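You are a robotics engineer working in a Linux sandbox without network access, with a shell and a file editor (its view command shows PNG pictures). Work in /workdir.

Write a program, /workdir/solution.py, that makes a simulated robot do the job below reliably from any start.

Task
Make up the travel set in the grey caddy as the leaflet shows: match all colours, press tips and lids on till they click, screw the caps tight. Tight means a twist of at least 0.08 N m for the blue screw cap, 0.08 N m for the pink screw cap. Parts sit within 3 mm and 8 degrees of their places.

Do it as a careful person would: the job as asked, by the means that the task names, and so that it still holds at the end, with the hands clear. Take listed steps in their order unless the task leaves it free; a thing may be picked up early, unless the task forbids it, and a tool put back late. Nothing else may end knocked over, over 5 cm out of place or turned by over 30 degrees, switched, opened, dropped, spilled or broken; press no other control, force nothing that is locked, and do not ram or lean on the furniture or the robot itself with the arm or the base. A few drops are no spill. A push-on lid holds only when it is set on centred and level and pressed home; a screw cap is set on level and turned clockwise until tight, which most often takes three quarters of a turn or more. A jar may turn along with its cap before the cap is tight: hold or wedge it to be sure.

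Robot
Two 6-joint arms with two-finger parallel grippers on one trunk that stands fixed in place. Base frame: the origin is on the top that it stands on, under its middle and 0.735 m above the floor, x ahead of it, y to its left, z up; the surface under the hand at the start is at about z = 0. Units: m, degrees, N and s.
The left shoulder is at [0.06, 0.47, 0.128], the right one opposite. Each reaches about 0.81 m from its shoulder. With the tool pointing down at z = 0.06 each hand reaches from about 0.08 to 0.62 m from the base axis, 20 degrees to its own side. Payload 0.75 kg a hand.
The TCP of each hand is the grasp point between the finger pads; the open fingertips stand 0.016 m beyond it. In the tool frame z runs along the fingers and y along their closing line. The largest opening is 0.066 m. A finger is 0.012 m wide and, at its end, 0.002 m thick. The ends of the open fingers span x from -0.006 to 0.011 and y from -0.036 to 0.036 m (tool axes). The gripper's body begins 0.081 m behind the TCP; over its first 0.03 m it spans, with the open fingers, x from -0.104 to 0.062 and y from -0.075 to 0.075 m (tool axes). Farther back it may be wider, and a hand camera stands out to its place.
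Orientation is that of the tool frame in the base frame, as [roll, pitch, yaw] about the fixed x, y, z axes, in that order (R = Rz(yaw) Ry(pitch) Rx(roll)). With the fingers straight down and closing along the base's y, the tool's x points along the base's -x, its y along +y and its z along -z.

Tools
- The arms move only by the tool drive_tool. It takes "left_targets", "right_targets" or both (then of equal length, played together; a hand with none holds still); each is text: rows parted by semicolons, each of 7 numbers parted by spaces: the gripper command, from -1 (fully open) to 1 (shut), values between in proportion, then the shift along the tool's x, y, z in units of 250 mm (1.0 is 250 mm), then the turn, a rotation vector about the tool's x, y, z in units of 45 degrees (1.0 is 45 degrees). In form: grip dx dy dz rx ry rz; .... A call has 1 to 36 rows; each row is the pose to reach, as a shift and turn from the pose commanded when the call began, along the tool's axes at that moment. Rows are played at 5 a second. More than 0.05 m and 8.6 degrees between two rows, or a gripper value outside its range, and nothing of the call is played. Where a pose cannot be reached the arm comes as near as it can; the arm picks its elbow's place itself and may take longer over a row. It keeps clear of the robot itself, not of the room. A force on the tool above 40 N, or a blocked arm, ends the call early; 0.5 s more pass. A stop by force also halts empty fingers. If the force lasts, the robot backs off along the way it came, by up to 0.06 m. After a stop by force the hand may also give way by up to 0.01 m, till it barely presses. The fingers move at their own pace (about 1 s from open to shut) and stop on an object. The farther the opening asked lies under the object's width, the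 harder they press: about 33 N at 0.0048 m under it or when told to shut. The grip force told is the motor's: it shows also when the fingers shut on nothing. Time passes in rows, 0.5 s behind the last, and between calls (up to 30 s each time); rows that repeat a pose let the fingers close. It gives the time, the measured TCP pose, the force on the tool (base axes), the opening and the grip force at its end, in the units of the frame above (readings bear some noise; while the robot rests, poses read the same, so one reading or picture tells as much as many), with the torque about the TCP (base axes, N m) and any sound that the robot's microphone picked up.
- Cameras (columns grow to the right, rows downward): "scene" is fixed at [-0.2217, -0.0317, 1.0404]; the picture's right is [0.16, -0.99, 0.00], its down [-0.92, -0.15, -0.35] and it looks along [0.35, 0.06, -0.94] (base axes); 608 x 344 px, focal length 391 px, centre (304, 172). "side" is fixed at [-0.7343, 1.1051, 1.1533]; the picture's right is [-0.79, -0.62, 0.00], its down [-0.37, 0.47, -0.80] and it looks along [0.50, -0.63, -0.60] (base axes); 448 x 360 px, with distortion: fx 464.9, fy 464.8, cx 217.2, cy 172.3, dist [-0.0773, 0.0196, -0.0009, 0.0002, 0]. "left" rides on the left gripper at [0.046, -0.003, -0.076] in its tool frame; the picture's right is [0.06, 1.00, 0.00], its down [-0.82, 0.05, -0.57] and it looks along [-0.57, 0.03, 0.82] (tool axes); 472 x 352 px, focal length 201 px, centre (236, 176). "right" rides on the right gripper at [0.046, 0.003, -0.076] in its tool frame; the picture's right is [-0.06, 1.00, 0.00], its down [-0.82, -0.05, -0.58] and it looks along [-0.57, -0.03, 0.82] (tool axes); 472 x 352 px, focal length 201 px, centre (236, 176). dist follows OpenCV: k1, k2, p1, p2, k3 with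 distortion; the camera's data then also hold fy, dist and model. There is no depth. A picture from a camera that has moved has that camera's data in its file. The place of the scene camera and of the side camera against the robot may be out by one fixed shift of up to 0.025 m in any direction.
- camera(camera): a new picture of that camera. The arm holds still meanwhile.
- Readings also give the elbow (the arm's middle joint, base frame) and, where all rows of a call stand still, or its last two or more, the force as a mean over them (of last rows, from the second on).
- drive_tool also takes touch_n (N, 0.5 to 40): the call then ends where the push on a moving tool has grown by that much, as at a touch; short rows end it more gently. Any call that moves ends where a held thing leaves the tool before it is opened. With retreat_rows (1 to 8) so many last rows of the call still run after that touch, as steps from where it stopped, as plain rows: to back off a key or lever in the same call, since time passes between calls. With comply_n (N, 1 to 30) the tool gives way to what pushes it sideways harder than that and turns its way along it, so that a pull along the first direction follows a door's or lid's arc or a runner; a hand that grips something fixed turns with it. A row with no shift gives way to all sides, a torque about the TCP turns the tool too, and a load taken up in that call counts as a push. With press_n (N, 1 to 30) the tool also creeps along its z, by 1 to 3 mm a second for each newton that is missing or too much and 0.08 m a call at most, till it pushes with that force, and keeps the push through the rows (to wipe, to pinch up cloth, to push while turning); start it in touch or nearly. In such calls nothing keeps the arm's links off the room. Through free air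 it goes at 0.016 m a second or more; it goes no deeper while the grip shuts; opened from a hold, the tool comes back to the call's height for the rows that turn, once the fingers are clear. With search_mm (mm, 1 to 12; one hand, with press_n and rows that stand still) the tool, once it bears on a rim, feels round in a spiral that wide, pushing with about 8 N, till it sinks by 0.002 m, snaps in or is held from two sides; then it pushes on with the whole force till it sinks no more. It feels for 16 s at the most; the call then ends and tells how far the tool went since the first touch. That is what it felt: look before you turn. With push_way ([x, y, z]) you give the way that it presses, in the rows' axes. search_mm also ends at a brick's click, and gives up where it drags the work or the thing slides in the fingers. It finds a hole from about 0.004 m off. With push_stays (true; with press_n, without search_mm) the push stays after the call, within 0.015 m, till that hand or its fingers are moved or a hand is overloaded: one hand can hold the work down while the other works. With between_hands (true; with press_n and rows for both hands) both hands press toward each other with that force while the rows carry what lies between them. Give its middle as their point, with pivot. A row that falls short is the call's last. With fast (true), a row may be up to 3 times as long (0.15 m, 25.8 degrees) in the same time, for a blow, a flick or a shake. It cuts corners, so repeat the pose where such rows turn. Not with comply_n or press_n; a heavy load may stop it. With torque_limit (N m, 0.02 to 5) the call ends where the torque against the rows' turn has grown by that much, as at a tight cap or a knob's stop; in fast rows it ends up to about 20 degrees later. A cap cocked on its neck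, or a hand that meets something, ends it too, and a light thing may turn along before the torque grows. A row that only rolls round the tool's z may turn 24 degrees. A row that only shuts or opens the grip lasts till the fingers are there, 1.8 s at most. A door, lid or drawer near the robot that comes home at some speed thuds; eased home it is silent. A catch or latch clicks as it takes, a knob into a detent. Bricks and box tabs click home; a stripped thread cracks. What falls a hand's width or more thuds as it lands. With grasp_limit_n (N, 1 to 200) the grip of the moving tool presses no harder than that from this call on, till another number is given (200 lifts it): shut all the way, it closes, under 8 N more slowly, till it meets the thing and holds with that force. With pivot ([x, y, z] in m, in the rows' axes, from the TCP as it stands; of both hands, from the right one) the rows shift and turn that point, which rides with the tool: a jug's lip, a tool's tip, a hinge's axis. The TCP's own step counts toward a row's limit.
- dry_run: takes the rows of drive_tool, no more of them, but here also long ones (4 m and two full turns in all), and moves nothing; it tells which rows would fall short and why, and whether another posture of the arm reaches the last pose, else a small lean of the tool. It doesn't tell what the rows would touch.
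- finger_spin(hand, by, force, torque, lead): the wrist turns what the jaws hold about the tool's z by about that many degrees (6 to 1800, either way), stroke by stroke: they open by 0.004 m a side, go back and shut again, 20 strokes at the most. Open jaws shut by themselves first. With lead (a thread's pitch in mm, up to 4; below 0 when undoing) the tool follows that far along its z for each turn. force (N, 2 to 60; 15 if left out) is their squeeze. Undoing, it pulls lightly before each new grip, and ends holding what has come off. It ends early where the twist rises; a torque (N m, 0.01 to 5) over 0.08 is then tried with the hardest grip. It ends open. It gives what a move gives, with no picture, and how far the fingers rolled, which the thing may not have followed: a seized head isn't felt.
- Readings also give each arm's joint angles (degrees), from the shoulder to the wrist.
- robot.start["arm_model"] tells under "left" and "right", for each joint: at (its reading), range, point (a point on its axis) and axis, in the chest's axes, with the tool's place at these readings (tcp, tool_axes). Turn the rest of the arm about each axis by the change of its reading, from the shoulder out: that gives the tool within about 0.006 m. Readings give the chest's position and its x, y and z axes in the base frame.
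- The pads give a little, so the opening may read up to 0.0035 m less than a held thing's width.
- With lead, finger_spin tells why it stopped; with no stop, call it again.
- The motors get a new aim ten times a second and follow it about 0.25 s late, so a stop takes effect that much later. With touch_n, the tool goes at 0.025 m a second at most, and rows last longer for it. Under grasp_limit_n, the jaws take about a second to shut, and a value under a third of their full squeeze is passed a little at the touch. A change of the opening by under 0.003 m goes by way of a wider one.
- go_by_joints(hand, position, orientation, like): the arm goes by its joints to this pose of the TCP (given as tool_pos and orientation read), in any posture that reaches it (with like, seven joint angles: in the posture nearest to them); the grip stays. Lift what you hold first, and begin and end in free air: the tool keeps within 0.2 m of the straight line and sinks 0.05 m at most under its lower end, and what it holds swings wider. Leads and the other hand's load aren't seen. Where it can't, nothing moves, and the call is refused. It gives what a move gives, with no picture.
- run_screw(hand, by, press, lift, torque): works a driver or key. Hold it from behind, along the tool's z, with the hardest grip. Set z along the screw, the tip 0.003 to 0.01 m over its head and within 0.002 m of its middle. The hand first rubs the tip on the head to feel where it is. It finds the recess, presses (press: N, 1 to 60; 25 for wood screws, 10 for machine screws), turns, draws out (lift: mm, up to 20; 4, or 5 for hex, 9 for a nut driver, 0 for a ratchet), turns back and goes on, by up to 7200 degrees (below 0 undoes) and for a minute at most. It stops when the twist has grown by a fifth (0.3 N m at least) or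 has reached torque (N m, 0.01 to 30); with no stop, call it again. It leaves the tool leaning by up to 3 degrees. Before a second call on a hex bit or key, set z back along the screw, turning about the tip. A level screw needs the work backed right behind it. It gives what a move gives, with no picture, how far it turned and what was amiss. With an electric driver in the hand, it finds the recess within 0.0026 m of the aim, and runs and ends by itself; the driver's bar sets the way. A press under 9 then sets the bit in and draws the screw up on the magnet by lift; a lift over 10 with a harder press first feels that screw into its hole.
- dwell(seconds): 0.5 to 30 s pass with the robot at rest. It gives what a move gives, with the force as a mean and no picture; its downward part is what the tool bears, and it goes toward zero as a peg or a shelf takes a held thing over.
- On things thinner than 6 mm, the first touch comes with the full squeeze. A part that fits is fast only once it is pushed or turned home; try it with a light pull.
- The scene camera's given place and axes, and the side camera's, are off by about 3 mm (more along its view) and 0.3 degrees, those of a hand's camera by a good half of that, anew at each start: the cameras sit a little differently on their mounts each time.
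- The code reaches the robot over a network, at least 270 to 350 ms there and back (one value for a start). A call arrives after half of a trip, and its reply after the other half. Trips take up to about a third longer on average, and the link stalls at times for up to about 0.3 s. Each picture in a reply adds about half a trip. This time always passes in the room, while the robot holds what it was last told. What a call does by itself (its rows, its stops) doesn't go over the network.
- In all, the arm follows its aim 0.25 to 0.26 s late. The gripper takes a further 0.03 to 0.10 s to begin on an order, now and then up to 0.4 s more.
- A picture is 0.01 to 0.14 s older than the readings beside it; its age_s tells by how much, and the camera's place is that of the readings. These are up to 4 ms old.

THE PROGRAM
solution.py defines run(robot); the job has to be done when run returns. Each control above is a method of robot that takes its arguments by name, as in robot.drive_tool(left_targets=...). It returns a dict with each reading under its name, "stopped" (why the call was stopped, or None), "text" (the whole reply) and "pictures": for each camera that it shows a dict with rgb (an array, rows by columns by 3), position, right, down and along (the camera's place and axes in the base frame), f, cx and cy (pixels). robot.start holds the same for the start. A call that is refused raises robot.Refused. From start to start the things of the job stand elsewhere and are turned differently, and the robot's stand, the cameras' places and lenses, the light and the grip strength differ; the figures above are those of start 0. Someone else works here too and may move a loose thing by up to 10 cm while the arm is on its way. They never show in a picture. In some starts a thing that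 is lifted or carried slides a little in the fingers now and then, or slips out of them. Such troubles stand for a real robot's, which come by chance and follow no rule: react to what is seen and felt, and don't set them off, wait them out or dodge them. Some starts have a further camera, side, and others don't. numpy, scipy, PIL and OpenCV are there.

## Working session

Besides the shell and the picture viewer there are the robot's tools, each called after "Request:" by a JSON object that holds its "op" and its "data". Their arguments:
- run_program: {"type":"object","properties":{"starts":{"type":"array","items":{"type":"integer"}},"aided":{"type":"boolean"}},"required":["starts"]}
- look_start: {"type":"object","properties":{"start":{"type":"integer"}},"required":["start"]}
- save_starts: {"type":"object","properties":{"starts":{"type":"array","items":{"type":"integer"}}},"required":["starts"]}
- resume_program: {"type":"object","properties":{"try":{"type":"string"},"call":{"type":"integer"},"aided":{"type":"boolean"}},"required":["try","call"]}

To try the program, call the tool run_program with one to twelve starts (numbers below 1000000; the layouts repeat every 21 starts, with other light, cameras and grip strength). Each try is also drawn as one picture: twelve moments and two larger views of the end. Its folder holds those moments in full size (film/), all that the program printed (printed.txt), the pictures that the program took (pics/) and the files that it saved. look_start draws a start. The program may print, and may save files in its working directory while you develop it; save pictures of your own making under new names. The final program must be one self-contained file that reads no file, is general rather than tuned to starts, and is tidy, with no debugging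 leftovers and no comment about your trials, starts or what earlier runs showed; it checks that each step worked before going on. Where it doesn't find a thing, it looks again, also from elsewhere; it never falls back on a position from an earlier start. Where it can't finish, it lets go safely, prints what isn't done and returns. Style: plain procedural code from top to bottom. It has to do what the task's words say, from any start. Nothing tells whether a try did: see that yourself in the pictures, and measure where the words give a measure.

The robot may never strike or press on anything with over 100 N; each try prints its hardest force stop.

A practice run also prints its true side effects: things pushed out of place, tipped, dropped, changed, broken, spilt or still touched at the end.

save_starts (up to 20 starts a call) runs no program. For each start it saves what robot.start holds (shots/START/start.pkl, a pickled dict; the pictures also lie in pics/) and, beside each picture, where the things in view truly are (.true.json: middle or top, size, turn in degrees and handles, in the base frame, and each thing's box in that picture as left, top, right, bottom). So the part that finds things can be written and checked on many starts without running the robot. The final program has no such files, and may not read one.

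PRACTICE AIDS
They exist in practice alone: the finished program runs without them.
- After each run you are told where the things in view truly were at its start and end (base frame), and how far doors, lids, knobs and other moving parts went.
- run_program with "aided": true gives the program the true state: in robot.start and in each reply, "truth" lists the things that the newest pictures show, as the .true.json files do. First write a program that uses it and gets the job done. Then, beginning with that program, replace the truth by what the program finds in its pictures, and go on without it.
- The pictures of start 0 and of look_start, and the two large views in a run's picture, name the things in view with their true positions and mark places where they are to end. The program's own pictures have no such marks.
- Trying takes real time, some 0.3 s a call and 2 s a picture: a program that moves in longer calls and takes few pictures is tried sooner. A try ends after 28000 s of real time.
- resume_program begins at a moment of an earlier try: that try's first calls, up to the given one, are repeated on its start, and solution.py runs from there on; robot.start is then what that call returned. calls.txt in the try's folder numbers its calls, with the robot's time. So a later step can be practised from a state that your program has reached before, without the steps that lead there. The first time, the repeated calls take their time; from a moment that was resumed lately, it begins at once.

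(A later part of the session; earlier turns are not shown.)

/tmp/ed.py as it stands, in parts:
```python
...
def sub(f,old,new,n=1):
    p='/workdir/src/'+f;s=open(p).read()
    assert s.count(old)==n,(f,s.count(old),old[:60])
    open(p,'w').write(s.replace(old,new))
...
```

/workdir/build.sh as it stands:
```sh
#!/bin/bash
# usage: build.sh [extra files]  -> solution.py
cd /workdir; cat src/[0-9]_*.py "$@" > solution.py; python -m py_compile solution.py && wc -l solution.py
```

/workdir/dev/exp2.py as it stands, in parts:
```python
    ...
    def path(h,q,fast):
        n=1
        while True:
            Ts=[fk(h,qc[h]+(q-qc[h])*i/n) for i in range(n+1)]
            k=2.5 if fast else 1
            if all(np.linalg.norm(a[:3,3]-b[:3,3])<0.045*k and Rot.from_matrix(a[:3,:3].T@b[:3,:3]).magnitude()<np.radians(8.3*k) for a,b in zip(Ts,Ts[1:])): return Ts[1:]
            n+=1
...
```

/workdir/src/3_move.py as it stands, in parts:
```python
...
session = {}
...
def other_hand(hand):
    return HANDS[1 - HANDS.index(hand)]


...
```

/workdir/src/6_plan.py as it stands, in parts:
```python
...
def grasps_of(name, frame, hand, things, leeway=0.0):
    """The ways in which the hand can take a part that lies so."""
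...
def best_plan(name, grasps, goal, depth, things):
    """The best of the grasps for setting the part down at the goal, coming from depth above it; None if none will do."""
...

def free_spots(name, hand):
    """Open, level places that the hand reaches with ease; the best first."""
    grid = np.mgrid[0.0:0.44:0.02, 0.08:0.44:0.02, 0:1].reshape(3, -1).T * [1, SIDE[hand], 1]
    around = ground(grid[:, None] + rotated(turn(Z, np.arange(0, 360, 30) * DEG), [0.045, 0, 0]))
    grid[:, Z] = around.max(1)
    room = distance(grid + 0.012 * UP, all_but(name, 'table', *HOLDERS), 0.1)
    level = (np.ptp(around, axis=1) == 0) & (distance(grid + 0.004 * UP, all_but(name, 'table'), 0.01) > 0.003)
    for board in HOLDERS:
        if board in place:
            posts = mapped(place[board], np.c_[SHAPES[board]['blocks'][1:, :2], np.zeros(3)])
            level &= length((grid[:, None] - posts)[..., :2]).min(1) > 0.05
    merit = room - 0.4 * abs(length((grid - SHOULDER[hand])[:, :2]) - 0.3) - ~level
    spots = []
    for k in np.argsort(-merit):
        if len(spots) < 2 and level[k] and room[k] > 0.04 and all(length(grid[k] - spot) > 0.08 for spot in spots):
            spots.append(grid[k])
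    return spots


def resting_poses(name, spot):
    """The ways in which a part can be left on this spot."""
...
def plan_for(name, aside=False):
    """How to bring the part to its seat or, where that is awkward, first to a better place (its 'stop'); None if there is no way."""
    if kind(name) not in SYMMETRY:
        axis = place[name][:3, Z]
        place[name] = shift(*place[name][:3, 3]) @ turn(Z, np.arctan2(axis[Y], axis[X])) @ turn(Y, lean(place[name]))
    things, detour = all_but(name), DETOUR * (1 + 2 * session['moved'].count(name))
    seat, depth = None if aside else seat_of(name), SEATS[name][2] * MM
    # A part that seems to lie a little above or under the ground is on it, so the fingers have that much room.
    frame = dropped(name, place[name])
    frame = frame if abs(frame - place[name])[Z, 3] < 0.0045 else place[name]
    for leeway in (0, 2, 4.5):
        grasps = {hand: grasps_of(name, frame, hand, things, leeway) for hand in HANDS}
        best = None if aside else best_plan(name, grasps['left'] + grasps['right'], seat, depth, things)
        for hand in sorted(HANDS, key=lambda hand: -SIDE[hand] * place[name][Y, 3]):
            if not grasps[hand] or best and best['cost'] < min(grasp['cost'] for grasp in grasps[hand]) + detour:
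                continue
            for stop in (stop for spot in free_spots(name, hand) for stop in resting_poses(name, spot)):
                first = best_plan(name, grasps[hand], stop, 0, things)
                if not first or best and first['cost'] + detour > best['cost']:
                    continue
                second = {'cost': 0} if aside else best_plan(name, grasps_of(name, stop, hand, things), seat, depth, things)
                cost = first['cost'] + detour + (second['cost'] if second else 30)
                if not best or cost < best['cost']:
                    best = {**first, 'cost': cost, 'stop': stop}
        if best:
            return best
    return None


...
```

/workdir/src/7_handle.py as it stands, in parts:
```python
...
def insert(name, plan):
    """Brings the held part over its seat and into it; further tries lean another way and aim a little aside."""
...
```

```bash
cd /workdir && sed -n 1,370p src/7_handle.py
```

```text
# ---------------------------------------------------------------- keeping track

# Per part: what it goes into or onto, where it sits there, and how far that lies under the mouth.
SEATS = {'blue bottle': ('caddy', (*POCKETS['blue bottle'], 8), 20), 'pink bottle': ('caddy', (*POCKETS['pink bottle'], 8), 20),
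         'blue tip': ('blue bottle', (0, 0, 59), 7), 'pink tip': ('pink bottle', (0, 0, 59), 7),
         'blue cap': ('blue bottle', (0, 0, 55), 13.5), 'pink cap': ('pink bottle', (0, 0, 55), 13.5),
         'case': ('caddy', (*POCKETS['case'], 22), 6),
         'green lid': ('case', (*WELLS['green lid'], 9), 8), 'white lid': ('case', (*WELLS['white lid'], 9), 8),
         'mirror': ('caddy', (*POCKETS['mirror'], 10), 18), 'applicator': ('caddy', (*POCKETS['applicator'], 8), 20)}
SNAPPING = ('tip', 'lid')
SEARCH_GRID = np.mgrid[0:0.37:0.18, -0.425:0.43:0.17, 0:1].reshape(3, -1).T

# How each part stands: 'lost', 'loose', 'started' (in its seat, but not home or not fast) or 'done'.
status = {}


def seat_of(name):
    host, spot, _ = SEATS[name]
    return place[host] @ shift(*np.array(spot) * MM)


def turn_in_seat(name):
    """The nearest turn about its axis with which the part fits its seat."""
    angle, step = heading(inverse(seat_of(name)) @ place[name]), SYMMETRY.get(kind(name), 0) * DEG
    return np.round(angle / step) * step if step else angle


def move_with_riders(name, frame):
    for rider, (host, _, _) in SEATS.items():
        if host == name and status[rider] in ('started', 'done'):
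            move_with_riders(rider, frame @ inverse(place[name]) @ place[rider])
    place[name] = pose(Rotation.from_matrix(frame[:3, :3]).as_matrix(), frame[:3, 3])


def refit_caddy(view, riders=()):
    """Finds the caddy again, near its place or wherever it has got to; tells whether it showed."""
    before, trials = place['caddy'], []
    for afar in (False, True):
        if afar:
            found = trials[0]['share'] < 0.65 and caddy_in(view, least=0.35)
            if not found:
                break
            move_with_riders('caddy', found['pose'])
        level = upright(raised(place['caddy'], -place['caddy'][Z, 3]))
        trials.append(fit('caddy', level, [view], (3, 3, 1, 0.4, 0.4, 2), start=place['caddy'], reaches=(8, 5, 3, 2, 1.5), riders=riders))
        dbg('  caddy', afar, trials[-1]['share'], trials[-1]['count'], trials[-1]['move'])
    found = max(trials, key=lambda trial: trial['count'])
    shown = (found['share'] - 0.4) * found['count'] > 7
    session['astray'] = not shown and (session['astray'] or found['total'] > 60)
    move_with_riders('caddy', found['pose'] if shown else before)
    return shown


def sight_seat(name, view):
    """Finds the caddy and, within the play of its pocket, what the part goes onto; tells whether they showed."""
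    hosts = {SEATS[name][0]} - {'caddy'}
    if not refit_caddy(view, hosts):
        return False
    for host in hosts:
        found = fit(host, seat_of(host) @ turn(Z, turn_in_seat(host)), [view], (0.25, 0.25, 0.1, 0.5, 0.5, 0.5), reaches=(4, 3, 2, 1.5))
        dbg('  host', host, found['share'], found['count'], found['move'])
        move_with_riders(host, found['pose'])
    return True


def height_in_seat(name, view):
    """How far above home the part stands in its seat; None if it doesn't show there."""
    if name not in session['offered'] or status.get(SEATS[name][0], 'done') != 'done' or not sight_seat(name, view):
        return None
    seat = seat_of(name) @ turn(Z, turn_in_seat(name))
    if edge_on(name, seat, view):
        return None
    sliding = kind(name) not in ('cap', *SNAPPING)
    sway = 2 if sliding else 0.7
    trials = [fit(name, raised(seat, height * MM), [view], (0.4, 0.4, 1.5, sway, sway, 0.6), reaches=(3, 2, 1.5))
              for height in np.arange(0, 0.75 * SEATS[name][2], 3)]
    found = max(trials, key=lambda trial: trial['count'] * trial['share'])
    if sliding and found['count'] * found['share'] < 1.3 * trials[0]['count'] * trials[0]['share'] + 4:
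        found = trials[0]
    free = fit(name, found['pose'], [view], (3, 3, 3, 6, 6, 6), centre_of(name, found['pose']), reaches=(6, 4, 3, 2, 1.5))
    dbg('  in seat', name, found['share'], found['count'], 'free', free['count'], free['move'], offset(found['pose'], seat) / [MM, MM, MM, DEG, DEG, DEG])
    frame = found['pose']
    shown = found['share'] > (0.55 if sliding else 0.4) and found['count'] > 8 and free['count'] < 1.4 * found['count'] + 8
    if kind(name) == 'tip':
        # A bare neck has much the outline of a tip, but its bore is dark and it lacks the nozzle.
        (bore, rim), weight = ring_tones(view, raised(seat, 7 * MM), (2.5, 6.2), all_but(name))
        gain, area = coverage(name, seat, [view], [evidence(view, name)])
        frame = frame if shown else raised(seat, 2 * MM)
        shown = (np.median(rim) - np.median(bore) < 0.31 if weight else shown) and gain > -0.6 * area - 8
        dbg('  bare', np.median(rim) - np.median(bore), weight, gain, area)
    if not shown:
        return None
    move_with_riders(name, frame)
    return frame[Z, 3] - seat[Z, 3]


def judge(name, view, leeway=3.5):
    """Sets the part's status if it shows in its seat; tells whether it does."""
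    height = height_in_seat(name, view)
    if height is not None:
        home_will_do = kind(name) not in ('cap', *SNAPPING)
        status[name] = 'done' if name in session['fast'] or home_will_do and height < leeway * MM else 'started'
    return height is not None


def convincing(found):
    return bool(found) and found['share'] > max(0.5, 0.95 - found['filled']) and found['filled'] > 0.2 and found['count'] > 12


def review(name, view):
    """Brings a loose part's place up to date as far as this view shows it; tells whether it lay as thought."""
    frames = shift(*np.mgrid[-10:11:2, -10:11:2, 0:1].reshape(3, -1) * MM) @ place[name]
    starts = place[name], frames[coverage(name, frames, [view], [evidence(view, name)], 3)[0].argmax()]
    trials = [fit(name, frame, [view], (3, 3, 1, 0.5, 0.5, 2), centre_of(name, frame), reaches=(4, 3, 2, 1.5)) for frame in starts]
    found = trials[0] if trials[0]['share'] > 0.65 else max(trials, key=lambda trial: trial['count'])
    dbg('  review', name, found['share'], found['count'], offset(found['pose'], place[name])[:3] / MM)
    if trials[0]['total'] < 12:
        return True
    if found['share'] > 0.45:
        place[name] = found['pose']
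        return True
    found = locate(name, [view])
    if convincing(found):
        place[name] = found['pose']
    else:
        status[name] = 'lost'
    return False


def review_around(point, view):
    """Reviews the loose parts near the point; tells whether they all lay as thought."""
    held = arms[view['hand']]['part']
    near = [name for name in SEATS if status[name] == 'loose' and name != held and length((place[name][:3, 3] - point)[:2]) < 0.13]
    return all([review(name, view) for name in near])


def mirror_by_corners(view, expected, track):
    """Edge-on, the held mirror is a strip with a step in tone at each corner; these tell how it sits within its plane."""
    def corners(frames):
        local = mapped(inverse(view['camera']) @ frames, np.array([(-24, 0, 0), (24, 0, 0), (24, 0, 58), (-24, 0, 58)]) * MM)
        at = pixels(view, local)
        picks = np.stack([at[..., 1].argmin(-1), length(local).argmin(-1), at[..., 1].argmax(-1)], -1)
        return np.take_along_axis(at, picks[..., None], -2)

    rows = np.arange(len(view['rgb']))
    line = np.c_[np.interp(rows, *corners(expected).T[::-1]), rows]
    tones = sum(sample(view['rgb'], line + [k, 0]) for k in (-1, 0, 1)) / 3
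    drops = length(np.roll(tones, 1, 0) + np.roll(tones, 2, 0) - np.roll(tones, -1, 0) - np.roll(tones, -2, 0)) / 2
    steps = np.clip((drops - 16) / 16, 0, 1) * (drops >= np.roll(drops, 1)) * (drops > np.roll(drops, -1))
    nearby = (steps * np.exp(-((rows[:, None] - rows) / 2.2) ** 2)).max(1)
    moves = np.mgrid[-3.75:22:0.75, -8:8.1:0.8, -24:24.1:1.2].reshape(3, -1)
    frames = track @ shift(moves[0] * MM, 0, moves[1] * MM) @ turn(Y, moves[2] * DEG) @ inverse(track) @ expected
    ends = corners(frames)[..., 1]
    crossed = (np.interp(ends[:, 1:] - 5, rows, np.cumsum(steps)) - np.interp(ends[:, :2] + 6, rows, np.cumsum(steps))).clip(0).sum(1)
    oddness = np.log1p((moves.T / [3, 1.2, 2.5]) ** 2).sum(1)
    merit = np.interp(ends, rows, nearby).sum(1) - 0.5 * crossed - 0.17 * oddness + 0.45 * (oddness < 0.01)
    dbg('  corners', moves[:, merit.argmax()], merit.max(), np.interp(ends[merit.argmax()], rows, nearby), crossed[merit.argmax()])
    return frames[merit.argmax()]


def refit_held(hand, view, way=-UP, slides=(3, 6, 9), swings=()):
    """Follows the held part. It may have slid this way or turned in the fingers, but that counts only if it fits far better."""
    arm = arms[hand]
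    name, expected, across = arm['part'], view['tool'] @ arm['anchor'], view['tool'][:3, Y]
    pivot = view['tool'] @ shift(PAD_MIDDLE, 0, 0.011)
    way = unit(way - across * (way @ across))
    track = pose(np.c_[way, across, np.cross(way, across)], pivot[:3, 3])
    if edge_on(name, expected, view):
        expected, slides, swings = mirror_by_corners(view, expected, track), (), ()
        arm['anchor'] = inverse(view['tool']) @ expected
    best = fit(name, expected, [view], (0.3, 0.3, 0.1, 0.1, 0.2, 0.3), pivot, reaches=(3, 2, 1.5))
    dbg('  held', name, best['share'], best['count'], best['move'])
    slid = [fit(name, shift(*way * slide * MM) @ expected, [view], (2, 0.3, 0.3, 0.1, 0.2, 0.3), track, reaches=(4, 3, 2, 1.5))
            for slide in slides]
    swung = [fit(name, expected, [view], (2, 0.3, 4, 0.2, 6, 1), pivot, pivot @ turn(Y, swing * DEG) @ inverse(pivot) @ best['pose'], (7, 5, 3, 2, 1.5))
             for swing in swings]
    axle = pose(expected[:3, :3], pivot[:3, 3])
    rolled = [fit(name, expected, [view], (0.5, 0.3, 0.3, 0.3, 0.3, 5), axle, axle @ turn(Z, roll * DEG) @ inverse(axle) @ expected, (7, 5, 3, 2, 1.5))
              for roll in (-8, 0, 8) if name == 'case']
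    for trials, least, better in ((slid, 0.5, 1.3), (rolled, 0.4, 1.1), (swung, 0.72, 1.3)):
        found = max(trials, key=lambda trial: trial['count'] * trial['share'], default=best)
        if found['share'] > least and found['count'] > better * best['count'] + 5:
            dbg('  SLID', found['share'], found['count'], offset(found['pose'], expected) / [MM, MM, MM, DEG, DEG, DEG])
            best, arm['anchor'] = found, inverse(view['tool']) @ found['pose']
    place[name], arm['hold'] = best['pose'], inverse(view['tool']) @ best['pose']


def sideways(hand):
    """The level direction along the finger pads."""
    return unit(np.cross(tool_pose(hand)[:3, Y], UP))


def side_looks(hand, tool):
    """Views from either side of a tool pose, which itself has the mirror edge-on."""
    for side in (1, -1):
        goal = overhead(hand, tool @ shift(y=0.05 * side), arms[hand]['opening'])
        if within_range(goal) and plan_path(hand, arms[hand]['q'], goal, arms[hand]['opening']):
            travel(hand, goal)
            yield look(hand)


def look_at(point, taken):
    """A new view of the point, or None if no hand gets there."""
    for hand, q in viewpoints(point, taken)[:4]:
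        try:
            park(other_hand(hand))
            travel(hand, q, OPEN)
            stay(hand)
            return look(hand)
        except Trouble:
            continue
    return None


def hunt_caddy():
    last, views = place['caddy'][:3, 3], []
    for point in [last] * 3 + sorted(SEARCH_GRID, key=lambda point: length(point - last)):
        view = look_at(point, views)
        if view and refit_caddy(view):
            return
        views += [view] * bool(view)
    raise Trouble('the caddy is not to be seen')


def hunt(name):
    """Looks for a lost part from several sides: first round where it last was, then all over the table."""
    last = middle_of(name, dropped(name, place[name])) if name in place else place['caddy'][:3, 3]
    points = [last] * 3 + sorted(SEARCH_GRID, key=lambda point: length(point - last))
    views, checked = [], [last]
    while points:
        point = points.pop(0)
        view = look_at(point, sum(session['vain'][name], views))
        if not view:
            continue
        views.append(view)
        if length(point - place['caddy'][:3, 3]) < 0.15 and judge(name, view):
            return
        review_around(point, view)
        found = locate(name, views)
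        dbg('  hunt', name, point / MM, found and (middle_of(name, found['pose']) / MM, found['share'], found['filled'], found['count'], found['views']))
        if convincing(found) and found['views'] > 1:
            place[name], status[name] = found['pose'], 'loose'
            session['fast'].discard(name)
            session['offered'].discard(name)
            return
        if found and found['share'] > 0.35 and length(middle_of(name, found['pose']) - checked).min() > 0.03:
            checked.append(middle_of(name, found['pose']))
            points[:0] = checked[-1:] * 2
    session['vain'][name].append([{'camera': view['camera']} for view in views])
    raise Trouble('the %s is not to be seen' % name)


# ---------------------------------------------------------------- handling parts

# Per kind of part, on its way in: its tilt, how far its low edge starts short of the wall, how far that edge stands out,
# the push against the wall, how deep it is led then, the least depth at which it is truly in, and where its corner points.
ENTRIES = {'bottle': (9, 2.2, 16, 1.0, 5, 15, 45), 'tip': (13, 1.6, 4.2, 0.7, 5, 3, 0), 'cap': (5, -1.2, 11, 0.5, 8, 4.7, 0),
           'case': (7, 2.5, 33, 1.0, 5, 3.3, 45), 'lid': (7, -2, 14.5, 0.9, 5, 3.5, 0),
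           'mirror': (13, 4.2, 22.6, 0.9, 5, 10, 25), 'applicator': (12, 2, 5.9, 0.8, 5, 13, 0)}
ENTRY_UNITS = np.array([DEG, MM, MM, 1, MM, MM, DEG])
CAP_PINCH, CAP_OPENING, CAP_STEP = (-2.5, 21, 8, 23), 0.034, 24 * DEG
# A cap is tight when it resists by this much more than it does while running down its thread.
TIGHT_TWIST = 0.095


def grasp_pose(name, plan):
    return place[name] @ inverse(hold_of(plan['pinch'], plan['slant'], plan['spin']))


def between_pads(name, hold, plan):
    """A part's pose in the tool once the pads have squared it up."""
    pinch = np.array([plan['pinch'][0], 0, plan['pinch'][1]]) * MM
    own = rotated(inverse(hold), [0, 1, 0]) * [1, 1, 0]
    if kind(name) in ('bottle', 'mirror'):
        own = np.round(own)
    twist = np.cross(rotated(hold, unit(own)), [0, 1, 0])
    return nudged(hold @ shift(*pinch), np.r_[0, -mapped(hold, pinch)[Y], 0, twist]) @ shift(*-pinch)


def sight_part(name, views):
    """Finds the part again in the close views on the way to it; those from before it has moved are dropped."""
    if status[name] == 'started':
        seen = any([height_in_seat(name, view) is not None for view in views])
    else:
        found = fit_loose(name, place[name], views, (7, 5, 3, 2, 1.5))
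        if len(views) > 1 and name != 'mirror':
            kept = fit(name, found['pose'], views[-1:], (0.5, 0.5, 0.5, 0.2, 0.2, 0.5), centre_of(name, found['pose']), reaches=(3, 2, 1.5))
            latest = fit_loose(name, found['pose'], views[-1:], (9, 7, 5, 3, 2, 1.5))
            if latest['count'] > 1.35 * kept['count'] + 8:
                dbg('  MOVED', kept['count'], latest['count'])
                found, views[:] = latest, views[-1:]
        dbg('  loose', name, found['share'], found['count'], offset(found['pose'], place[name]) / [MM, MM, MM, DEG, DEG, DEG], 'tilt', lean(found['pose']) / DEG)
        seen = found['share'] > 0.4
        place[name] = found['pose'] if seen else place[name]
    if not seen:
        status[name] = 'lost'
        raise Trouble('the %s is not where it was' % name)


def shut_on(name, plan):
    """Shuts the fingers; where they catch a wider rim under the place meant, they try again a little higher."""
    hand = plan['hand']
    arm = arms[hand]
    stay(hand, 0.0)
    if arm['width'] / MM > plan['pinch'][3] + 1.5 and kind(name) in ('tip', 'case'):
        dbg('  gripped', arm['width'] / MM)
        stay(hand, plan['opening'])
        glide(hand, raised(tool_pose(hand), 0.002))
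        sight_part(name, [look(hand)])
        stay(hand, 0.0)
    dbg('  gripped', arm['width'] / MM)
    if not -4 < arm['width'] / MM - plan['pinch'][3] < 1.5 or arm['width'] < 0.3 * MM:
        status[name] = 'lost'
        if arm['width'] < MM:
            session['offered'].discard(name)
        raise Trouble('the fingers have missed the %s' % name)
    hold = between_pads(name, inverse(tool_pose(hand)) @ place[name], plan)
    dbg('  hold', offset(hold, hold_of(plan['pinch'], plan['slant'], plan['spin'])) / [MM, MM, MM, DEG, DEG, DEG])
    arm.update(part=name, hold=hold, anchor=hold, grip=arm['width'], origin=place[name])


def grip(name, plan):
    """Closes in on the part, looking again at each stage, and shuts the fingers on it."""
    hand, planned = plan['hand'], grasp_pose(name, plan)
    session['tried'].append((name, planned))
    park(other_hand(hand))
    travel(hand, overhead(hand, planned @ shift(z=-0.04), plan['opening']), plan['opening'])
    view = look(hand)
    if length(place[name][:3, 3] - place['caddy'][:3, 3]) < 0.14:
        refit_caddy(view)
    if not review_around(place[name][:3, 3], view):
        raise Trouble('things near the %s have moved' % name)
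    views = list(side_looks(hand, planned @ shift(z=-0.04))) if name == 'mirror' else []
    travel(hand, joints_for(hand, grasp_pose(name, plan) @ shift(z=-0.04)))
    for back in (0.016, 0):
        views.append(look(hand))
        sight_part(name, views)
        change = offset(grasp_pose(name, plan), planned)
        if length(change[:3]) > 0.015 or length(change[3:]) > 12 * DEG:
            raise Trouble('the %s lies otherwise than it seemed' % name)
        glide(hand, grasp_pose(name, plan) @ shift(z=-back))
    trim(hand, grasp_pose(name, plan), [PAD_MIDDLE, 0, 0.012], 0.9 * MM, 3)
    if touching(hand):
        glide(hand, raised(tool_pose(hand), 0.001), free=False)
    sight_part(name, views + [look(hand)])
    if arms[hand]['push'] > 9 or length((grasp_pose(name, plan) - tool_pose(hand))[:3, 3]) > 0.006:
        raise Trouble('the fingers do not get round the %s' % name)
    shut_on(name, plan)


def open_up(hand, opening):
    follow(hand, arms[hand]['q'][None], free=False)
    arms[hand]['part'] = None
    stay(hand, opening)


def let_go(hand, opening):
    open_up(hand, opening)
    glide(hand, raised(tool_pose(hand), 0.04))


def set_down(hand, goal):
    """Leaves the held part at the goal."""
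    arm = arms[hand]
    name = arm['part']
    travel(hand, overhead(hand, raised(goal, 0.035) @ inverse(arm['hold']), arm['width']))
    view = look(hand)
    refit_held(hand, view)
```

```bash
cd /workdir && sed -n 371,700p src/7_handle.py
```

```text
    if not review_around(goal[:3, 3], view) and distance(mapped(goal, SHAPES[name]['hull']), all_but(name, 'table', *HOLDERS), 0.02).min() < 0.02:
        raise Trouble('the place for the %s is taken' % name)
    travel(hand, joints_for(hand, raised(goal, 0.035) @ inverse(arm['hold'])))
    for level in (20, 8, 4, 0.5, -1.5, -3):
        if level > 4:
            glide(hand, raised(goal, level * MM) @ inverse(arm['hold']), 0.04)
        else:
            bear(hand, raised(goal, level * MM), -UP, 2)
        dbg('  down', offset(place[name], goal) / [MM, MM, MM, DEG, DEG, DEG], arm['push'])
        if arm['push'] > np.clip(level, 2.5, 6):
            break
    let_go(hand, min(arm['width'] + 0.012, OPEN))
    place[name] = goal
    session['offered'].discard(name)
    review(name, look(hand))


def mouth_of(name, plan):
    return shift(*plan.get('aside', ())) @ seat_of(name) @ shift(z=SEATS[name][2] * MM) @ turn(Z, plan['turn'])


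def sunk(name):
    return seat_of(name)[Z, 3] + SEATS[name][2] * MM - place[name][Z, 3]


def leaning(mouth, way, back, height, tilt):
    return nudged(mouth, np.r_[height * UP - back * way, tilt * np.cross(UP, way)])


def outward(hand, point):
    """The level direction in which the arm is stiffest."""
    return unit((point - SHOULDER[hand]) * [1, 1, 0])


def ways_in(name, plan):
    """Directions in which the part may lean on its way in, the best first."""
    hand, mouth = plan['hand'], mouth_of(name, plan)
    tilt, back, *_, corner = ENTRIES[kind(name)] * ENTRY_UNITS
    stiff = outward(hand, mouth[:3, 3])
    if corner:
        ways = rotated(turn(Z, np.array([corner, -corner, np.pi + corner, np.pi - corner])), mouth[:3, X])
    else:
        ways = rotated(turn(Z, np.arange(0, 360, 30) * DEG), stiff)
    seated = raised(mouth, -SEATS[name][2] * MM)
    tools = np.array([[leaning(mouth, way, back, height, tilt) for height in (0.02, 0.001)] + [seated] for way in ways]) @ inverse(arms[hand]['hold'])
    costs = comfort(hand, tools, arms[hand]['width'], all_but(name), 3) + 2 * (1 - abs(ways @ stiff)) - 0.3 * ways @ stiff * (-1 if kind(name) == 'lid' else 1)
    if not np.isfinite(costs).any():
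        raise Trouble('the %s cannot go in as it is held' % name)
    return ways[np.argsort(costs)[:np.isfinite(costs).sum()]]


def hover(name, plan, way, height):
    """The tool pose that holds the part's low edge this high over the mouth."""
    tilt, back, reach = (ENTRIES[kind(name)] * ENTRY_UNITS)[:3]
    return leaning(mouth_of(name, plan), way, back, reach * np.sin(tilt) + height, tilt) @ inverse(arms[plan['hand']]['hold'])


def sight_work(hand, swings=()):
    """Looks at the held part and at its seat; tells whether the seat showed."""
    arm, view = arms[hand], look(hand)
    name = arm['part']
    refit_held(hand, view, swings=swings)
    if kind(name) == 'cap' and view['camera'][Z, 3] > place[name][Z, 3] + 0.04 and wrong_way_round(name, place[name], [view], 0.45):
        arm.update({key: turned_over(name, arm[key]) for key in ('hold', 'anchor', 'origin')})
        raise Trouble('the %s is upside down' % name)
    shown = sight_seat(name, view)
    if session['astray']:
        raise Trouble('the caddy is not where it was')
    return shown


def come_down(name, plan, way):
    """Brings the part close over the mouth; tells whether it has met nothing on the way."""
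    hand = plan['hand']
    for height in (0.013, 0.009, 0.005)[2 * (kind(name) != 'cap'):]:
        glide(hand, hover(name, plan, way, height), 0.04)
        if touching(hand):
            return False
    return True


def lead_in(name, plan, way):
    """Dips the part's low edge into the mouth, slides it to the wall, and straightens it on the way down."""
    hand, mouth = plan['hand'], mouth_of(name, plan)
    tilt, back, _, strength, depth = (ENTRIES[kind(name)] * ENTRY_UNITS)[:5]
    slide, stiff = way * np.sign(back), outward(hand, mouth[:3, 3])
    push = strength * (slide + 1.2 * stiff * (slide @ stiff))
    dbg('  hover', rel(name, plan, way))
    for level in np.array([0, -1.5, -3]) * MM:
        bear(hand, leaning(mouth, way, back, level, tilt), -2 * UP, 2 if level else 3)
        dbg('  dip', rel(name, plan, way), arms[hand]['push'])
        if arms[hand]['push'] > 2.4:
            break
    bear(hand, leaning(mouth, way, 0, level, tilt), push - 2 * UP, 4)
    dbg('  slide', rel(name, plan, way), arms[hand]['push'])
    bear(hand, raised(mouth, level - 0.001), push - 2.5 * UP, 5)
    dbg('  straight', rel(name, plan, way), arms[hand]['push'])
    bear(hand, raised(mouth, -depth), 0.2 * push - UP, 3)
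    dbg('  sink', rel(name, plan, way), arms[hand]['push'])


def lower(name, plan):
    """Takes the part on down toward its seat till it meets resistance."""
    hand, depth = plan['hand'], SEATS[name][2] * MM
    for level in np.r_[np.arange(sunk(name) + 0.005, depth - 0.002, 0.005), depth]:
        if kind(name) in ('cap', *SNAPPING) or arms[hand]['push'] > 6:
            break
        bear(hand, raised(mouth_of(name, plan), -level), -(3 if level == depth else 1) * UP, 2)
        dbg('  lower', rel(name, plan), arms[hand]['push'])


def bottle_hangs_on(name, view):
    """Whether the cap has caught the thread after all, so that its bottle has come up with it."""
    bottle = SEATS[name][0]
    refit_held(view['hand'], view)
    sight_seat(name, view)
    hanging = place[name] @ shift(z=-(SEATS[name][1][Z] + 5) * MM)
    hanging = hanging @ turn(Z, heading(inverse(hanging) @ place[bottle]))
    stands = fit(bottle, place[bottle], [view], (0.4, 0.4, 0.2, 1, 1, 1), reaches=(4, 3, 2, 1.5))
    hangs = fit(bottle, hanging, [view], (0.4, 0.4, 0.7, 1.5, 1.5, 1.5), pose(position=place[name][:3, 3]), reaches=(4, 3, 2, 1.5))
    dbg('  hangs', hangs['share'], hangs['count'], 'stands', stands['share'], stands['count'])
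    return hangs['share'] > 0.8 and hangs['count'] > 1.4 * stands['count'] + 4


def insert(name, plan):
    """Brings the held part over its seat and into it; further tries lean another way and aim a little aside."""
    hand = plan['hand']
    arm = arms[hand]
    over_nozzle = 0.017 * (kind(name) == 'cap')
    session['offered'].add(name)
    for _ in range(2):
        before = place['caddy']
        travel(hand, overhead(hand, hover(name, plan, ways_in(name, plan)[0], 0.022 + over_nozzle), arm['width']))
        shown = sight_work(hand)
        if length(place['caddy'][:3, 3] - before[:3, 3]) < 0.012:
            break
    ways = ways_in(name, plan)
    dbg('  way', ways[0], outward(hand, seat_of(name)[:3, 3]))
    if sunk(name) < -0.04 - over_nozzle:
        travel(hand, joints_for(hand, hover(name, plan, ways[0], 0.02 + over_nozzle)))
    if not shown:
        glide(hand, hover(name, plan, ways[0], over_nozzle + 0.01))
        shown = sight_work(hand)
    for attempt, aside in enumerate((0, 0, 2, -2, 3.5, -3.5)):
        way, plan['aside'] = ways[attempt % 2 % len(ways)], sideways(hand) * aside * MM
        if over_nozzle and sunk(name) < -0.012:
            trim(hand, hover(name, plan, way, over_nozzle + 0.004), arm['hold'][:3, 3], 1.2 * MM)
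        free = come_down(name, plan, way)
        if not sight_work(hand, (-28, -14, 0, 14, 28) * (attempt > 0)) and not shown:
            raise Trouble('the seat of the %s does not show' % name)
        if free:
            trim(hand, hover(name, plan, way, 0.004 if over_nozzle else 0.003), arm['hold'][:3, 3], 0.9 * MM)
        early = (tool_pose(hand) - hover(name, plan, way, 0))[Z, 3]
        if not touching(hand):
            lead_in(name, plan, way)
        elif 0 < early < 0.008:
            dbg('  EARLY', early / MM, arm['push'])
            arm['anchor'] = arm['hold'] = inverse(tool_pose(hand)) @ raised(tool_pose(hand) @ arm['anchor'], -early)
        if sunk(name) > 2.5 * MM:
            lower(name, plan)
        if sunk(name) > ENTRIES[kind(name)][5] * MM or name in session['fast']:
            return
        glide(hand, raised(tool_pose(hand), max(sunk(name), 0) + 0.005))
        if over_nozzle and bottle_hangs_on(name, look(hand)):
            return bear(hand, raised(seat_of(name), 0.005) @ turn(Z, plan['turn']), -2 * UP, 5)
        if not ready(name):
            break
    raise Trouble('the %s does not go in' % name)


def press_home(name, plan):
    """Presses a tip or lid till it clicks, as hard as the arm is stiff enough for, lets go of the part and looks how it stands."""
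    hand = plan['hand']
    status[name] = 'started'
    most = min(0.04 / length(give(hand, place[name], UP)[:3]), 29)
    for force in np.unique(np.minimum((7, 12, 18, 24, 29), most)):
        if kind(name) in SNAPPING and name not in session['fast']:
            bear(hand, raised(mouth_of(name, plan), -sunk(name)), -force * UP, 3)
            dbg('  press', force, rel(name, plan), arms[hand]['push'])
    leeway = 3.5 if sunk(name) > (SEATS[name][2] - 3) * MM else 1.5
    let_go(hand, plan['release'])
    if not any(judge(name, view, leeway) for view in (side_looks(hand, tool_pose(hand)) if name == 'mirror' else [look(hand)])):
        status[name] = 'done' if name in session['fast'] else 'lost'


def deliver(name, aside=False):
    """Takes a loose part to its seat, or to a better place."""
    plan = plan_for(name, aside)
    dbg('PLAN', name, plan and {key: value for key, value in plan.items() if key not in ('pinch', 'twin')}, plan and plan['pinch'][:4], 'from', middle_of(name, place[name]) / MM, lean(place[name]) / DEG)
    if not plan:
        status[name] = 'lost'
        raise Trouble('no hand can take the %s' % name)
    hand, place[name] = plan['hand'], place[name] @ plan['twin']
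    grip(name, plan)
    refit_held(hand, look(hand), sideways(hand), (-3, 3))
    glide(hand, raised(tool_pose(hand), 0.03))
    if 'stop' in plan:
        session['moved'].append(name)
        set_down(hand, plan['stop'] @ turn(Z, plan['turn']))
    else:
        insert(name, plan)
        press_home(name, plan)


def push_again(name):
    """Grips a part that has stuck on its way in and pushes it on; if that fails, it is to be put in anew."""
    grasps = [grasp for hand in HANDS for grasp in grasps_of(name, place[name], hand, all_but(name), 2)]
    if not grasps:
        raise Trouble('no hand can take the %s' % name)
    plan = min(grasps, key=lambda grasp: grasp['cost'])
    grip(name, plan)
    plan.update(turn=turn_in_seat(name), release=plan['opening'])
    lower(name, plan)
    press_home(name, plan)
    if status[name] == 'started':
        status[name] = 'loose'


def free_arc(name):
    """The hand that can turn the cap farthest in one stroke, the cap's heading at the start, and the number of steps."""
    hold, best = hold_of(CAP_PINCH, 0, 0), (None, 0, 0)
    for hand in sorted(HANDS, key=parked):
        q = np.tile(joints_for(hand, upright(place[name]) @ inverse(hold)), (27, 1))
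        q[:, 5] = -SIDE[hand] * np.linspace(-13, 13, 27) * CAP_STEP / 2
        tools = tool_pose(hand, q)
        good = comfort(hand, np.stack([tools, raised(tools, 0.04)], 1), CAP_OPENING, all_but(name, name.replace('cap', 'tip'))) < 5
        for first in np.flatnonzero(good):
            steps = (np.r_[good[first:], False].argmin() - 1) // 2
            if steps > best[2] + 2 * (best[0] not in (None, hand)):
                best = hand, heading(tools[first] @ hold), steps
    return best


def twist_by(hand, axis, angle):
    """Turns the held cap clockwise about this upright axis while pressing it down."""
    cap = place[arms[hand]['part']]
    bear(hand, shift(*axis[:2], cap[Z, 3]) @ turn(Z, heading(cap) - angle), -5 * UP, int(np.ceil(abs(angle) / (8.1 * DEG))))
    dbg('  twist', heading(cap) / DEG, (place[arms[hand]['part']][:3, 3] - axis) / MM, arms[hand]['twist'], arms[hand]['push'], arms[hand]['width'] / MM)


def stroke(hand, steps, twists):
    """Turns the held cap on by so many steps; tells whether it has come tight."""
    arm = arms[hand]
    axis = place[arm['part']][:3, 3]
    for _ in range(steps):
        twist_by(hand, axis, CAP_STEP)
        tight = np.median(twists) + TIGHT_TWIST
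        if arm['twist'] > tight - 0.02:
            twist_by(hand, axis, CAP_STEP / 3)
            if arm['twist'] > tight:
                return True
        twists.append(arm['twist'])
        if length((place[arm['part']][:3, 3] - axis)[:2]) > 0.004 or not within_range(arm['q'] + [0, 0, 0, 0, 0, -SIDE[hand] * 1.5 * CAP_STEP]):
            break
    return False


def screw(name):
    """Turns a cap that sits on its neck, stroke by stroke, till it is tight."""
    hand, first, steps = free_arc(name)
    dbg('SCREW', name, hand, first / DEG, steps)
    if not hand:
        raise Trouble('no hand can turn the %s' % name)
    plan = {'hand': hand, 'pinch': CAP_PINCH, 'slant': 0, 'spin': 0, 'opening': CAP_OPENING}
    arm, twists = arms[hand], [0.06]
    place[name] = shift(*place[name][:3, 3]) @ turn(Z, first)
    grip(name, plan)
    for _ in range(int(np.ceil(60 / steps))):
        axis, start = place[name][:2, 3], arm['q'][5]
        tight = stroke(hand, steps, twists)
        if tight:
            break
        open_up(hand, CAP_OPENING)
        place[name] = shift(*axis, place[name][Z, 3]) @ turn(Z, first)
        back = np.r_[arm['aim'][:5], start]
        play(hand, rows_along(hand, [arm['aim'], back], 0.05, 22 * DEG) + [back], fast=True)
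        glide(hand, grasp_pose(name, plan))
        trim(hand, grasp_pose(name, plan), [0, 0, 0.012], 0.9 * MM, 3)
        shut_on(name, plan)
    let_go(hand, CAP_OPENING)
    height = height_in_seat(name, look(hand))
    dbg('  tight', tight, height)
    if height is None:
        status[name] = 'lost'
    if not tight or height is not None and height > 2.5 * MM:
        raise Trouble('the %s does not come tight' % name)
    session['fast'].add(name)
    status[name] = 'done'


def places_to_leave(hand):
    """Poses in which the held part can be left as it is held, the best first; one from a holder goes back there if it can."""
    arm = arms[hand]
    name = arm['part']
    turns = turn(Z, np.arange(0, 360, SYMMETRY.get(kind(name), 30)) * DEG)
    goals = np.concatenate([[arm['origin']], *(stop @ turns for spot in free_spots(name, hand) for stop in resting_poses(name, spot))])
    tools = goals @ inverse(arm['hold'])
    costs = comfort(hand, np.stack([tools, raised(tools, 0.05)], 1), arm['width'] + 0.01, all_but(name), 1)
    costs += (lean(tools @ turn(X, np.pi)) / (40 * DEG)) ** 2 + lean(goals) + 20 * lean(goals) * (name == 'case')
    costs[0] += -9 if name in HELD_UPRIGHT and lean(goals[0]) < 10 * DEG else 3
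    return [goals[k] for k in np.argsort(costs)[:2] if np.isfinite(costs[k])]


def recover(hand):
    """Frees the hand after a trouble; a loose part that it still holds is set down in a safe place."""
    arm = arms[hand]
    name = arm['part']
    if name and status[name] == 'loose' and holding(hand):
        for goal in places_to_leave(hand) + [dropped(name, place[name])]:
            try:
                glide(hand, raised(tool_pose(hand), 0.03 * (place[name][Z, 3] < SAFE_HEIGHT)))
                return set_down(hand, goal)
            except Trouble as trouble:
                dbg('  while putting back:', trouble)
                if not arm['part'] or not holding(hand):
                    break
    if name:
        status[name] = 'lost'
        place[name] = place[name] if holding(hand) else dropped(name, place[name])
    try:
        if arm['part'] or arm['opening'] == 0:
            arm['part'] = None
            stay(hand, min(arm['width'] + 0.012, OPEN))
        low = clearance(hand, arm['q'], arm['width'], {'table': pose()}, None, SAFE_HEIGHT)[0]
        if low < SAFE_HEIGHT - 0.01:
            glide(hand, raised(tool_pose(hand), min(SAFE_HEIGHT - low, 0.04)))
    except Trouble as trouble:
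        print(trouble)
```

```bash
cd /workdir && cat t89.py && cat t39.py && cat mock.py | head -80 && cat dev/aid.py
```

```text
import sys,time;sys.path.insert(0,'dev')
from snap import *
import solution as S
from solution import *
S.dbg=lambda *a:0
np.set_printoptions(precision=1,suppress=True)
def show(p): return p and (round(p['cost'],1),p['hand'],p['pinch'][:4],round(p['slant']/DEG),round(p['spin']/DEG),'stop' in p and (p['stop'][:3,3]/MM,round(lean(p['stop'])/DEG)))
run=sys.argv[1];L=looks(run);v=at(S,run,L[-1])
for h in HANDS: arms[h]['q']=home(h)
for name,tilts in (('mirror',(90,)),):
  keep=place[name]
  for tilt in tilts:
    for spot,yaw in (((0.25,-0.15),30),((0.3,-0.35),130),((0.26,0.1),250),((0.05,0.2),80)):
        status[name]='loose';place[name]=dropped(name,shift(*spot,0)@turn(Z,yaw*DEG)@turn(X,tilt*DEG)@shift(*-SHAPES[name]['centre']));session['moved']=[]
        out=[];t0=time.time()
        for k in range(4):
            p=plan_for(name);out.append(show(p))
            if not p or 'stop' not in p: break
            place[name]=p['stop']@turn(Z,p['turn']);session['moved'].append(name)
        print(name,tilt,spot,'%.0fs'%(time.time()-t0),*out,sep='  ',flush=True)
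  place[name]=keep;status[name]='done'
from t37 import *
import solution as S,os
np.set_printoptions(precision=1)
if not os.environ.get('V'): S.dbg=lambda *a:0
for k in map(int,sys.argv[1:]):
    run=RUNS[k];log,V=calibrated(S,run);V=V[:14];tr=truths(log,V[13]['call']+1);d=S.place['caddy'][:2,3]-tr['caddy']['centre'][:2]
    t0=time.time();S.locate_fixtures(V);t1=time.time();out=[]
    for n in('leaflet','left board','right board','mirror','applicator'):
        t=tr[n];T=S.place[n];F=T@S.inverse(S.LEAFLET_PANEL) if n=='leaflet' else T
        e=(F[:3,3]-np.r_[d+t['centre'][:2],t['foot_top_z'][0]])*1000;y=(S.heading(F)/S.DEG-t['yaw']+180)%360-180
        if n=='applicator':y=0
        if np.abs(e).max()>8 or abs(y)>2.5 or os.environ.get('V'): out.append('   !! %s %s %.1f'%(n,e,y))
    for n in S.LOOSE:
        f=S.locate(n,V);t=tr.get(n)
        if not f: out.append('   !! %s none'%n);continue
        S.place[n]=T=f['pose'];s='%s views %d filled %.2f share %.2f count %.0f'%(n,f['views'],f['filled'],f['share'],f['count'])
        if not t: out.append('   ?? '+s+str(S.middle_of(n,T)));continue
        e=(S.middle_of(n,T)-np.r_[d,0]-t['centre'])*1000;tl=S.lean(T)/S.DEG;y=0
        if n=='case' or 'bottle' in n and tl<20: y=(S.heading(T)/S.DEG-t['yaw']+180)%360-180
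        if 'bottle' in n: y=(y+45)%90-45
        bad=np.abs(e).max()>6.5 or abs(tl-t.get('tilt',0))>6 or abs(y)>6
        if bad or f['filled']<0.45 or f['share']<0.6 or os.environ.get('V'): out.append('   %s %s err %s tilt %.0f/%.0f yaw %.0f'%('!!' if bad else '  ',s,e,tl,t.get('tilt',0),y))
    print(k,run,'%.1fs %.1fs'%(t1-t0,time.time()-t1));print('\n'.join(out))
    pickle.dump(dict(S.place),open('v/place_%d.pkl'%k,'wb'))
"Runs the job logic on a perfect stand-in robot with stubbed vision."
from t37 import *
import solution as S
from solution import *
import os,traceback
VERB=os.environ.get('V')
lines=[]
S.dbg=(lambda *a:print(*a)) if VERB else (lambda *a: lines.append(a) if a and a[0] in('TROUBLE','PLAN','SCREW','  while putting back:') else 0)
class Fake:
    class Refused(Exception): pass
    def __init__(s): s.q={h:arms[h]['q'].copy() for h in HANDS};s.cmd={h:forward(h,resting_aim(h,s.q[h],0)) for h in HANDS};s.w={h:OPEN for h in HANDS};s.t=0;s.obj=0;s.text='';s.turned=0;s.twist=0.05;s.calls=0
    def reply(s):
        r={'stopped':None,'text':s.text};s.text='';s.calls+=1
        for h in HANDS:
            T=forward(h,s.q[h]);r.update({h+'_tool_pos':T[:3,3],h+'_orientation':Rotation.from_matrix(T[:3,:3]).as_euler('xyz',degrees=True),h+'_joint angles':np.insert(s.q[h]/DEG,2,0),h+'_grip_width':s.w[h],h+'_ft_force':np.zeros(3),h+'_torque':np.array([0,0,s.twist])})
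        return r
    def settle(s,h):
        a=backward(h,s.cmd[h]);q=a.copy();b=arms[h]['bias'];arms[h]['bias']=np.zeros(6)
        for _ in range(3): q=q+a-resting_aim(h,q,0)
        arms[h]['bias']=b;old=s.q[h];q=q-np.clip(q-old,-FRICTION_BAND,FRICTION_BAND)
        n=arms[h]['part']
        if n and status[n]!='done':
            T=tool_pose(h,q)@arms[h]['hold']
            if SEATS[n][0] in place and length((T-seat_of(n))[:2,3])<0.012:
                floor=seat_of(n)[2,3]+(max(0,6.5*MM*(1-s.turned/720)) if kind(n)=='cap' else 0)
                if T[2,3]<floor:
                    if kind(n) in('tip','lid') and floor-T[2,3]>0.004: s.text='heard: snap'
                    q=joints_for(h,raised(T,floor-T[2,3])@inverse(arms[h]['hold']))
                if kind(n)=='cap': s.turned+=abs(q[5]-old[5])/DEG*(status[n]=='started');s.twist=0.2 if s.turned>720 else 0.05
            if kind(n)!='cap' or status[n]=='loose': s.turned=0;s.twist=0.05
        s.q[h]=q
    def go_by_joints(s,hand,position,like,orientation):
        s.cmd[hand]=pose(Rotation.from_euler('xyz',orientation,degrees=True).as_matrix(),position);s.settle(hand);s.t+=2;return s.reply()
    def drive_tool(s,fast=False,**k):
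        (key,text),=k.items();h=key.split('_')[0];rows=np.array([r.split() for r in text.split(';')],float);assert 1<=len(rows)<=36 and np.isfinite(rows).all()
        Ts=pose(Rotation.from_rotvec(rows[:,4:]*45,degrees=True).as_matrix(),rows[:,1:4]*0.25);last=pose()
        for T in Ts:
            o=offset(T,last);last=T
            if length(o[:3])>0.05*(3 if fast else 1) or length(o[3:])>8.6*DEG*(3 if fast else 1): raise s.Refused('step')
        s.cmd[h]=s.cmd[h]@Ts[-1];o=(1-rows[-1,0])/2*OPEN;s.w[h]=o if o>1e-4 else s.obj;s.settle(h);s.t+=0.85+0.2*len(rows);return s.reply()
def fake_look(hand):
    session['robot'].t+=0.5;session['looks']=session.get('looks',0)+1
    return {'hand':hand,'tool':tool_pose(hand),'camera':tool_pose(hand)@arms[hand]['mount']}
real_fit=S.fit
def fake_fit(name,expected,views,*a,**k): return {'pose':expected,'share':0.9,'count':50.,'total':55.,'move':np.zeros(6)}
real_shut=S.shut_on
def shut(name,plan): session['robot'].obj=(plan['pinch'][3]-1.3)*MM;real_shut(name,plan)
real_plan=S.plan_path
def pp(hand,start,goal,opening):
    r=real_plan(hand,start,goal,opening)
    if r is None and os.environ.get('WHY'):
        pickle.dump((place,arms,hand,start,goal,opening),open('/tmp/why_%d.pkl'%k,'wb')) if not os.path.exists('/tmp/why_%d.pkl'%k) else 0
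        load,things=load_of(hand),all_but(arms[hand]['part'])
        print('WHY',[f.name+':%d'%f.lineno for f in traceback.extract_stack()[-5:-1]],'start',tool_pose(hand,start)[:3,3]*1000,'goal',tool_pose(hand,goal)[:3,3]*1000,goal/DEG,'open',opening)
        for nm,q in(('start',start),('goal',goal)):
            print('  ',nm,{n:round(1000*clearance(hand,q,opening,{n:f},load)[0],1) for n,f in things.items() if clearance(hand,q,opening,{n:f},load)[0]<0.015},'self',1000*self_clearance(hand,q,opening,arms[other_hand(hand)]['q']))
    return r
S.plan_path=pp
real={n:getattr(S,n) for n in('look','fit','evidence','coverage','shut_on','ring_tones')}
for k in map(int,sys.argv[1:]):
    for n,f in real.items(): setattr(S,n,f)
    log,V=calibrated(S,RUNS[k],40);place.update(pickle.load(open('v/place_%d.pkl'%k,'rb')));status.update(dict.fromkeys(SEATS,'loose'))
    S.ring_tones=lambda v,f,r,t:(np.zeros((len(r),3)),0);S.mirror_by_corners=lambda v,e,t:e;S.look=fake_look;S.fit=fake_fit;S.evidence=lambda *a:0;S.coverage=lambda n,f,*a:(-length(f[...,:3,3]-place[n][:3,3]),np.ones(f.shape[:-2]));S.shut_on=shut
    for h in HANDS: arms[h].update(q=home(h),sure=False)
    R=session['robot']=Fake();lines.clear();t0=time.time()
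    try:
        S.make_up_set()
        for h in HANDS: park(h)
    except Exception: traceback.print_exc()
    print(k,'sim %.0f s, %d calls, %d looks, cpu %.0f'%(R.t,R.calls,session['looks'],time.time()-t0),[n for n in status if status[n]!='done'],[l[1:] for l in lines if l[0] not in('PLAN','SCREW')],[l[2::2] for l in lines if l[0]=='SCREW'],flush=True)

NAMES={'travel caddy':'caddy','flat lens case':'case','pocket mirror':'mirror','lens applicator':'applicator','travel set leaflet':'leaflet','first travel set parts board':'left board','second travel set parts board':'right board'}
def short(n): return NAMES.get(n) or n.split()[0]+' '+n.split()[-1]
def all_truth():
    d={}
    for e in _out[1] if _out else ():
        for t in e[2].get('truth') or []: d[short(t['name'])]=t
    return d
def rel(name,plan,way=np.array([1.,0,0])):
    o=offset(place[name],mouth_of(name,plan));A=np.array([way,np.cross(UP,way),[0,0,1]]);return np.r_[A@o[:3]/MM,A@o[3:]/DEG]
def dbg_truth(name):
    tr=all_truth()
    if name in tr and 'caddy' in tr:
        c=tr['caddy'];t=tr[name];p=mapped(inverse(shift(*c['centre'][:2],0)@turn(Z,c['yaw']*DEG)),np.array(t['centre'],float))/MM
        dbg('  TRUTH',name,status[name],'in caddy',p[:2],t['foot_top_z'],'yaw',t['yaw']-c['yaw'],'tilt',t.get('tilt',0))
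def dbg_checkpoint(tag):
    if not _out: return
    dbg('CHECKPOINT',tag,'call',len(_out[1])-1)
    _pickle.dump((arms,place,status,{k:v for k,v in session.items() if k not in('robot',)}),open('ck_%s.pkl'%tag.replace(' ','_'),'wb'))
def restore(robot,run,tag):
    a,p,st,s=_pickle.load(open('/workdir/runs/%s/ck_%s.pkl'%(run,tag.replace(' ','_')),'rb'))
    arms.update(a);place.clear();place.update(p);status.update(st);session.update(vain={n:[] for n in SEATS});session.update(s,robot=robot)
```

```bash
cd /workdir && export OMP_NUM_THREADS=1 OPENBLAS_NUM_THREADS=1 && cat /tmp/ed.py && python - <<'E'
import sys;sys.path.insert(0,'/tmp')
from ed import *
sub('6_plan.py',"""                second = {'cost': 0} if aside else best_plan(name, grasps_of(name, stop, hand, things), seat, depth, things)
""","""                second = {'cost': 0} if aside else (best_plan(name, grasps_of(name, stop, hand, things), seat, depth, things)
                                                    or best_plan(name, grasps_of(name, stop, other_hand(hand), things), seat, depth, things))
""")
sub('6_plan.py',"np.mgrid[0.0:0.44:0.02, 0.08:0.44:0.02, 0:1]","np.mgrid[0.0:0.44:0.02, 0.08 - 0.12 * shared:0.44 - 0.37 * shared:0.02, 0:1]")
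sub('6_plan.py',"def free_spots(name, hand):\n    \"\"\"Open, level places that the hand reaches with ease; the best first.\"\"\"","def free_spots(name, hand, shared=False):\n    \"\"\"Open, level places that the hand reaches with ease, or that both hands reach; the best first.\"\"\"")
sub('6_plan.py',"            for stop in (stop for spot in free_spots(name, hand) for stop in resting_poses(name, spot)):","            spots = free_spots(name, hand) + free_spots(name, hand, shared=True)[:session['moved'].count(name)]\n            for stop in (stop for spot in spots for stop in resting_poses(name, spot)):")
E
./build.sh dev/rec.py dev/aid.py; ls runs | tail -12; (timeout 500 python t89.py 023_start14 > /tmp/a.txt 2>&1 &) ; timeout 500 python t89.py 023_start16; sleep 5; cat /tmp/a.txt
```

```text
import sys
def sub(f,old,new,n=1):
    p='/workdir/src/'+f;s=open(p).read()
    assert s.count(old)==n,(f,s.count(old),old[:60])
    open(p,'w').write(s.replace(old,new))
def between(f,a,b,new):
    p='/workdir/src/'+f;s=open(p).read()
    assert s.count(a)==1,(f,a,s.count(a));i=s.index(a);j=s.index(b,i+1)
    open(p,'w').write(s[:i]+new+s[j:])
2383 solution.py
022_start8
022_start9
023_start10
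023_start13
023_start14
023_start15
023_start16
023_start17
023_start18
023_start19
023_start5
023_start8
mirror  90  (0.25, -0.15)  11s  (np.float64(12.4), 'right', (0, 38, -1, 48), -84, 90, (array([ 368.6, -355. ,    2. ]), 90))  (np.float64(6.2), 'right', (0, 38, -1, 48), 72, 90, False)
mirror  90  (0.3, -0.35)  6s  (np.float64(7.6), 'right', (0, 38, -1, 48), 72, 90, False)
mirror  90  (0.26, 0.1)  7s  (np.float64(7.4), 'left', (0, 38, -1, 48), -36, 270, False)
mirror  90  (0.05, 0.2)  7s  (np.float64(8.1), 'left', (0, 38, -1, 48), -36, 270, False)
```

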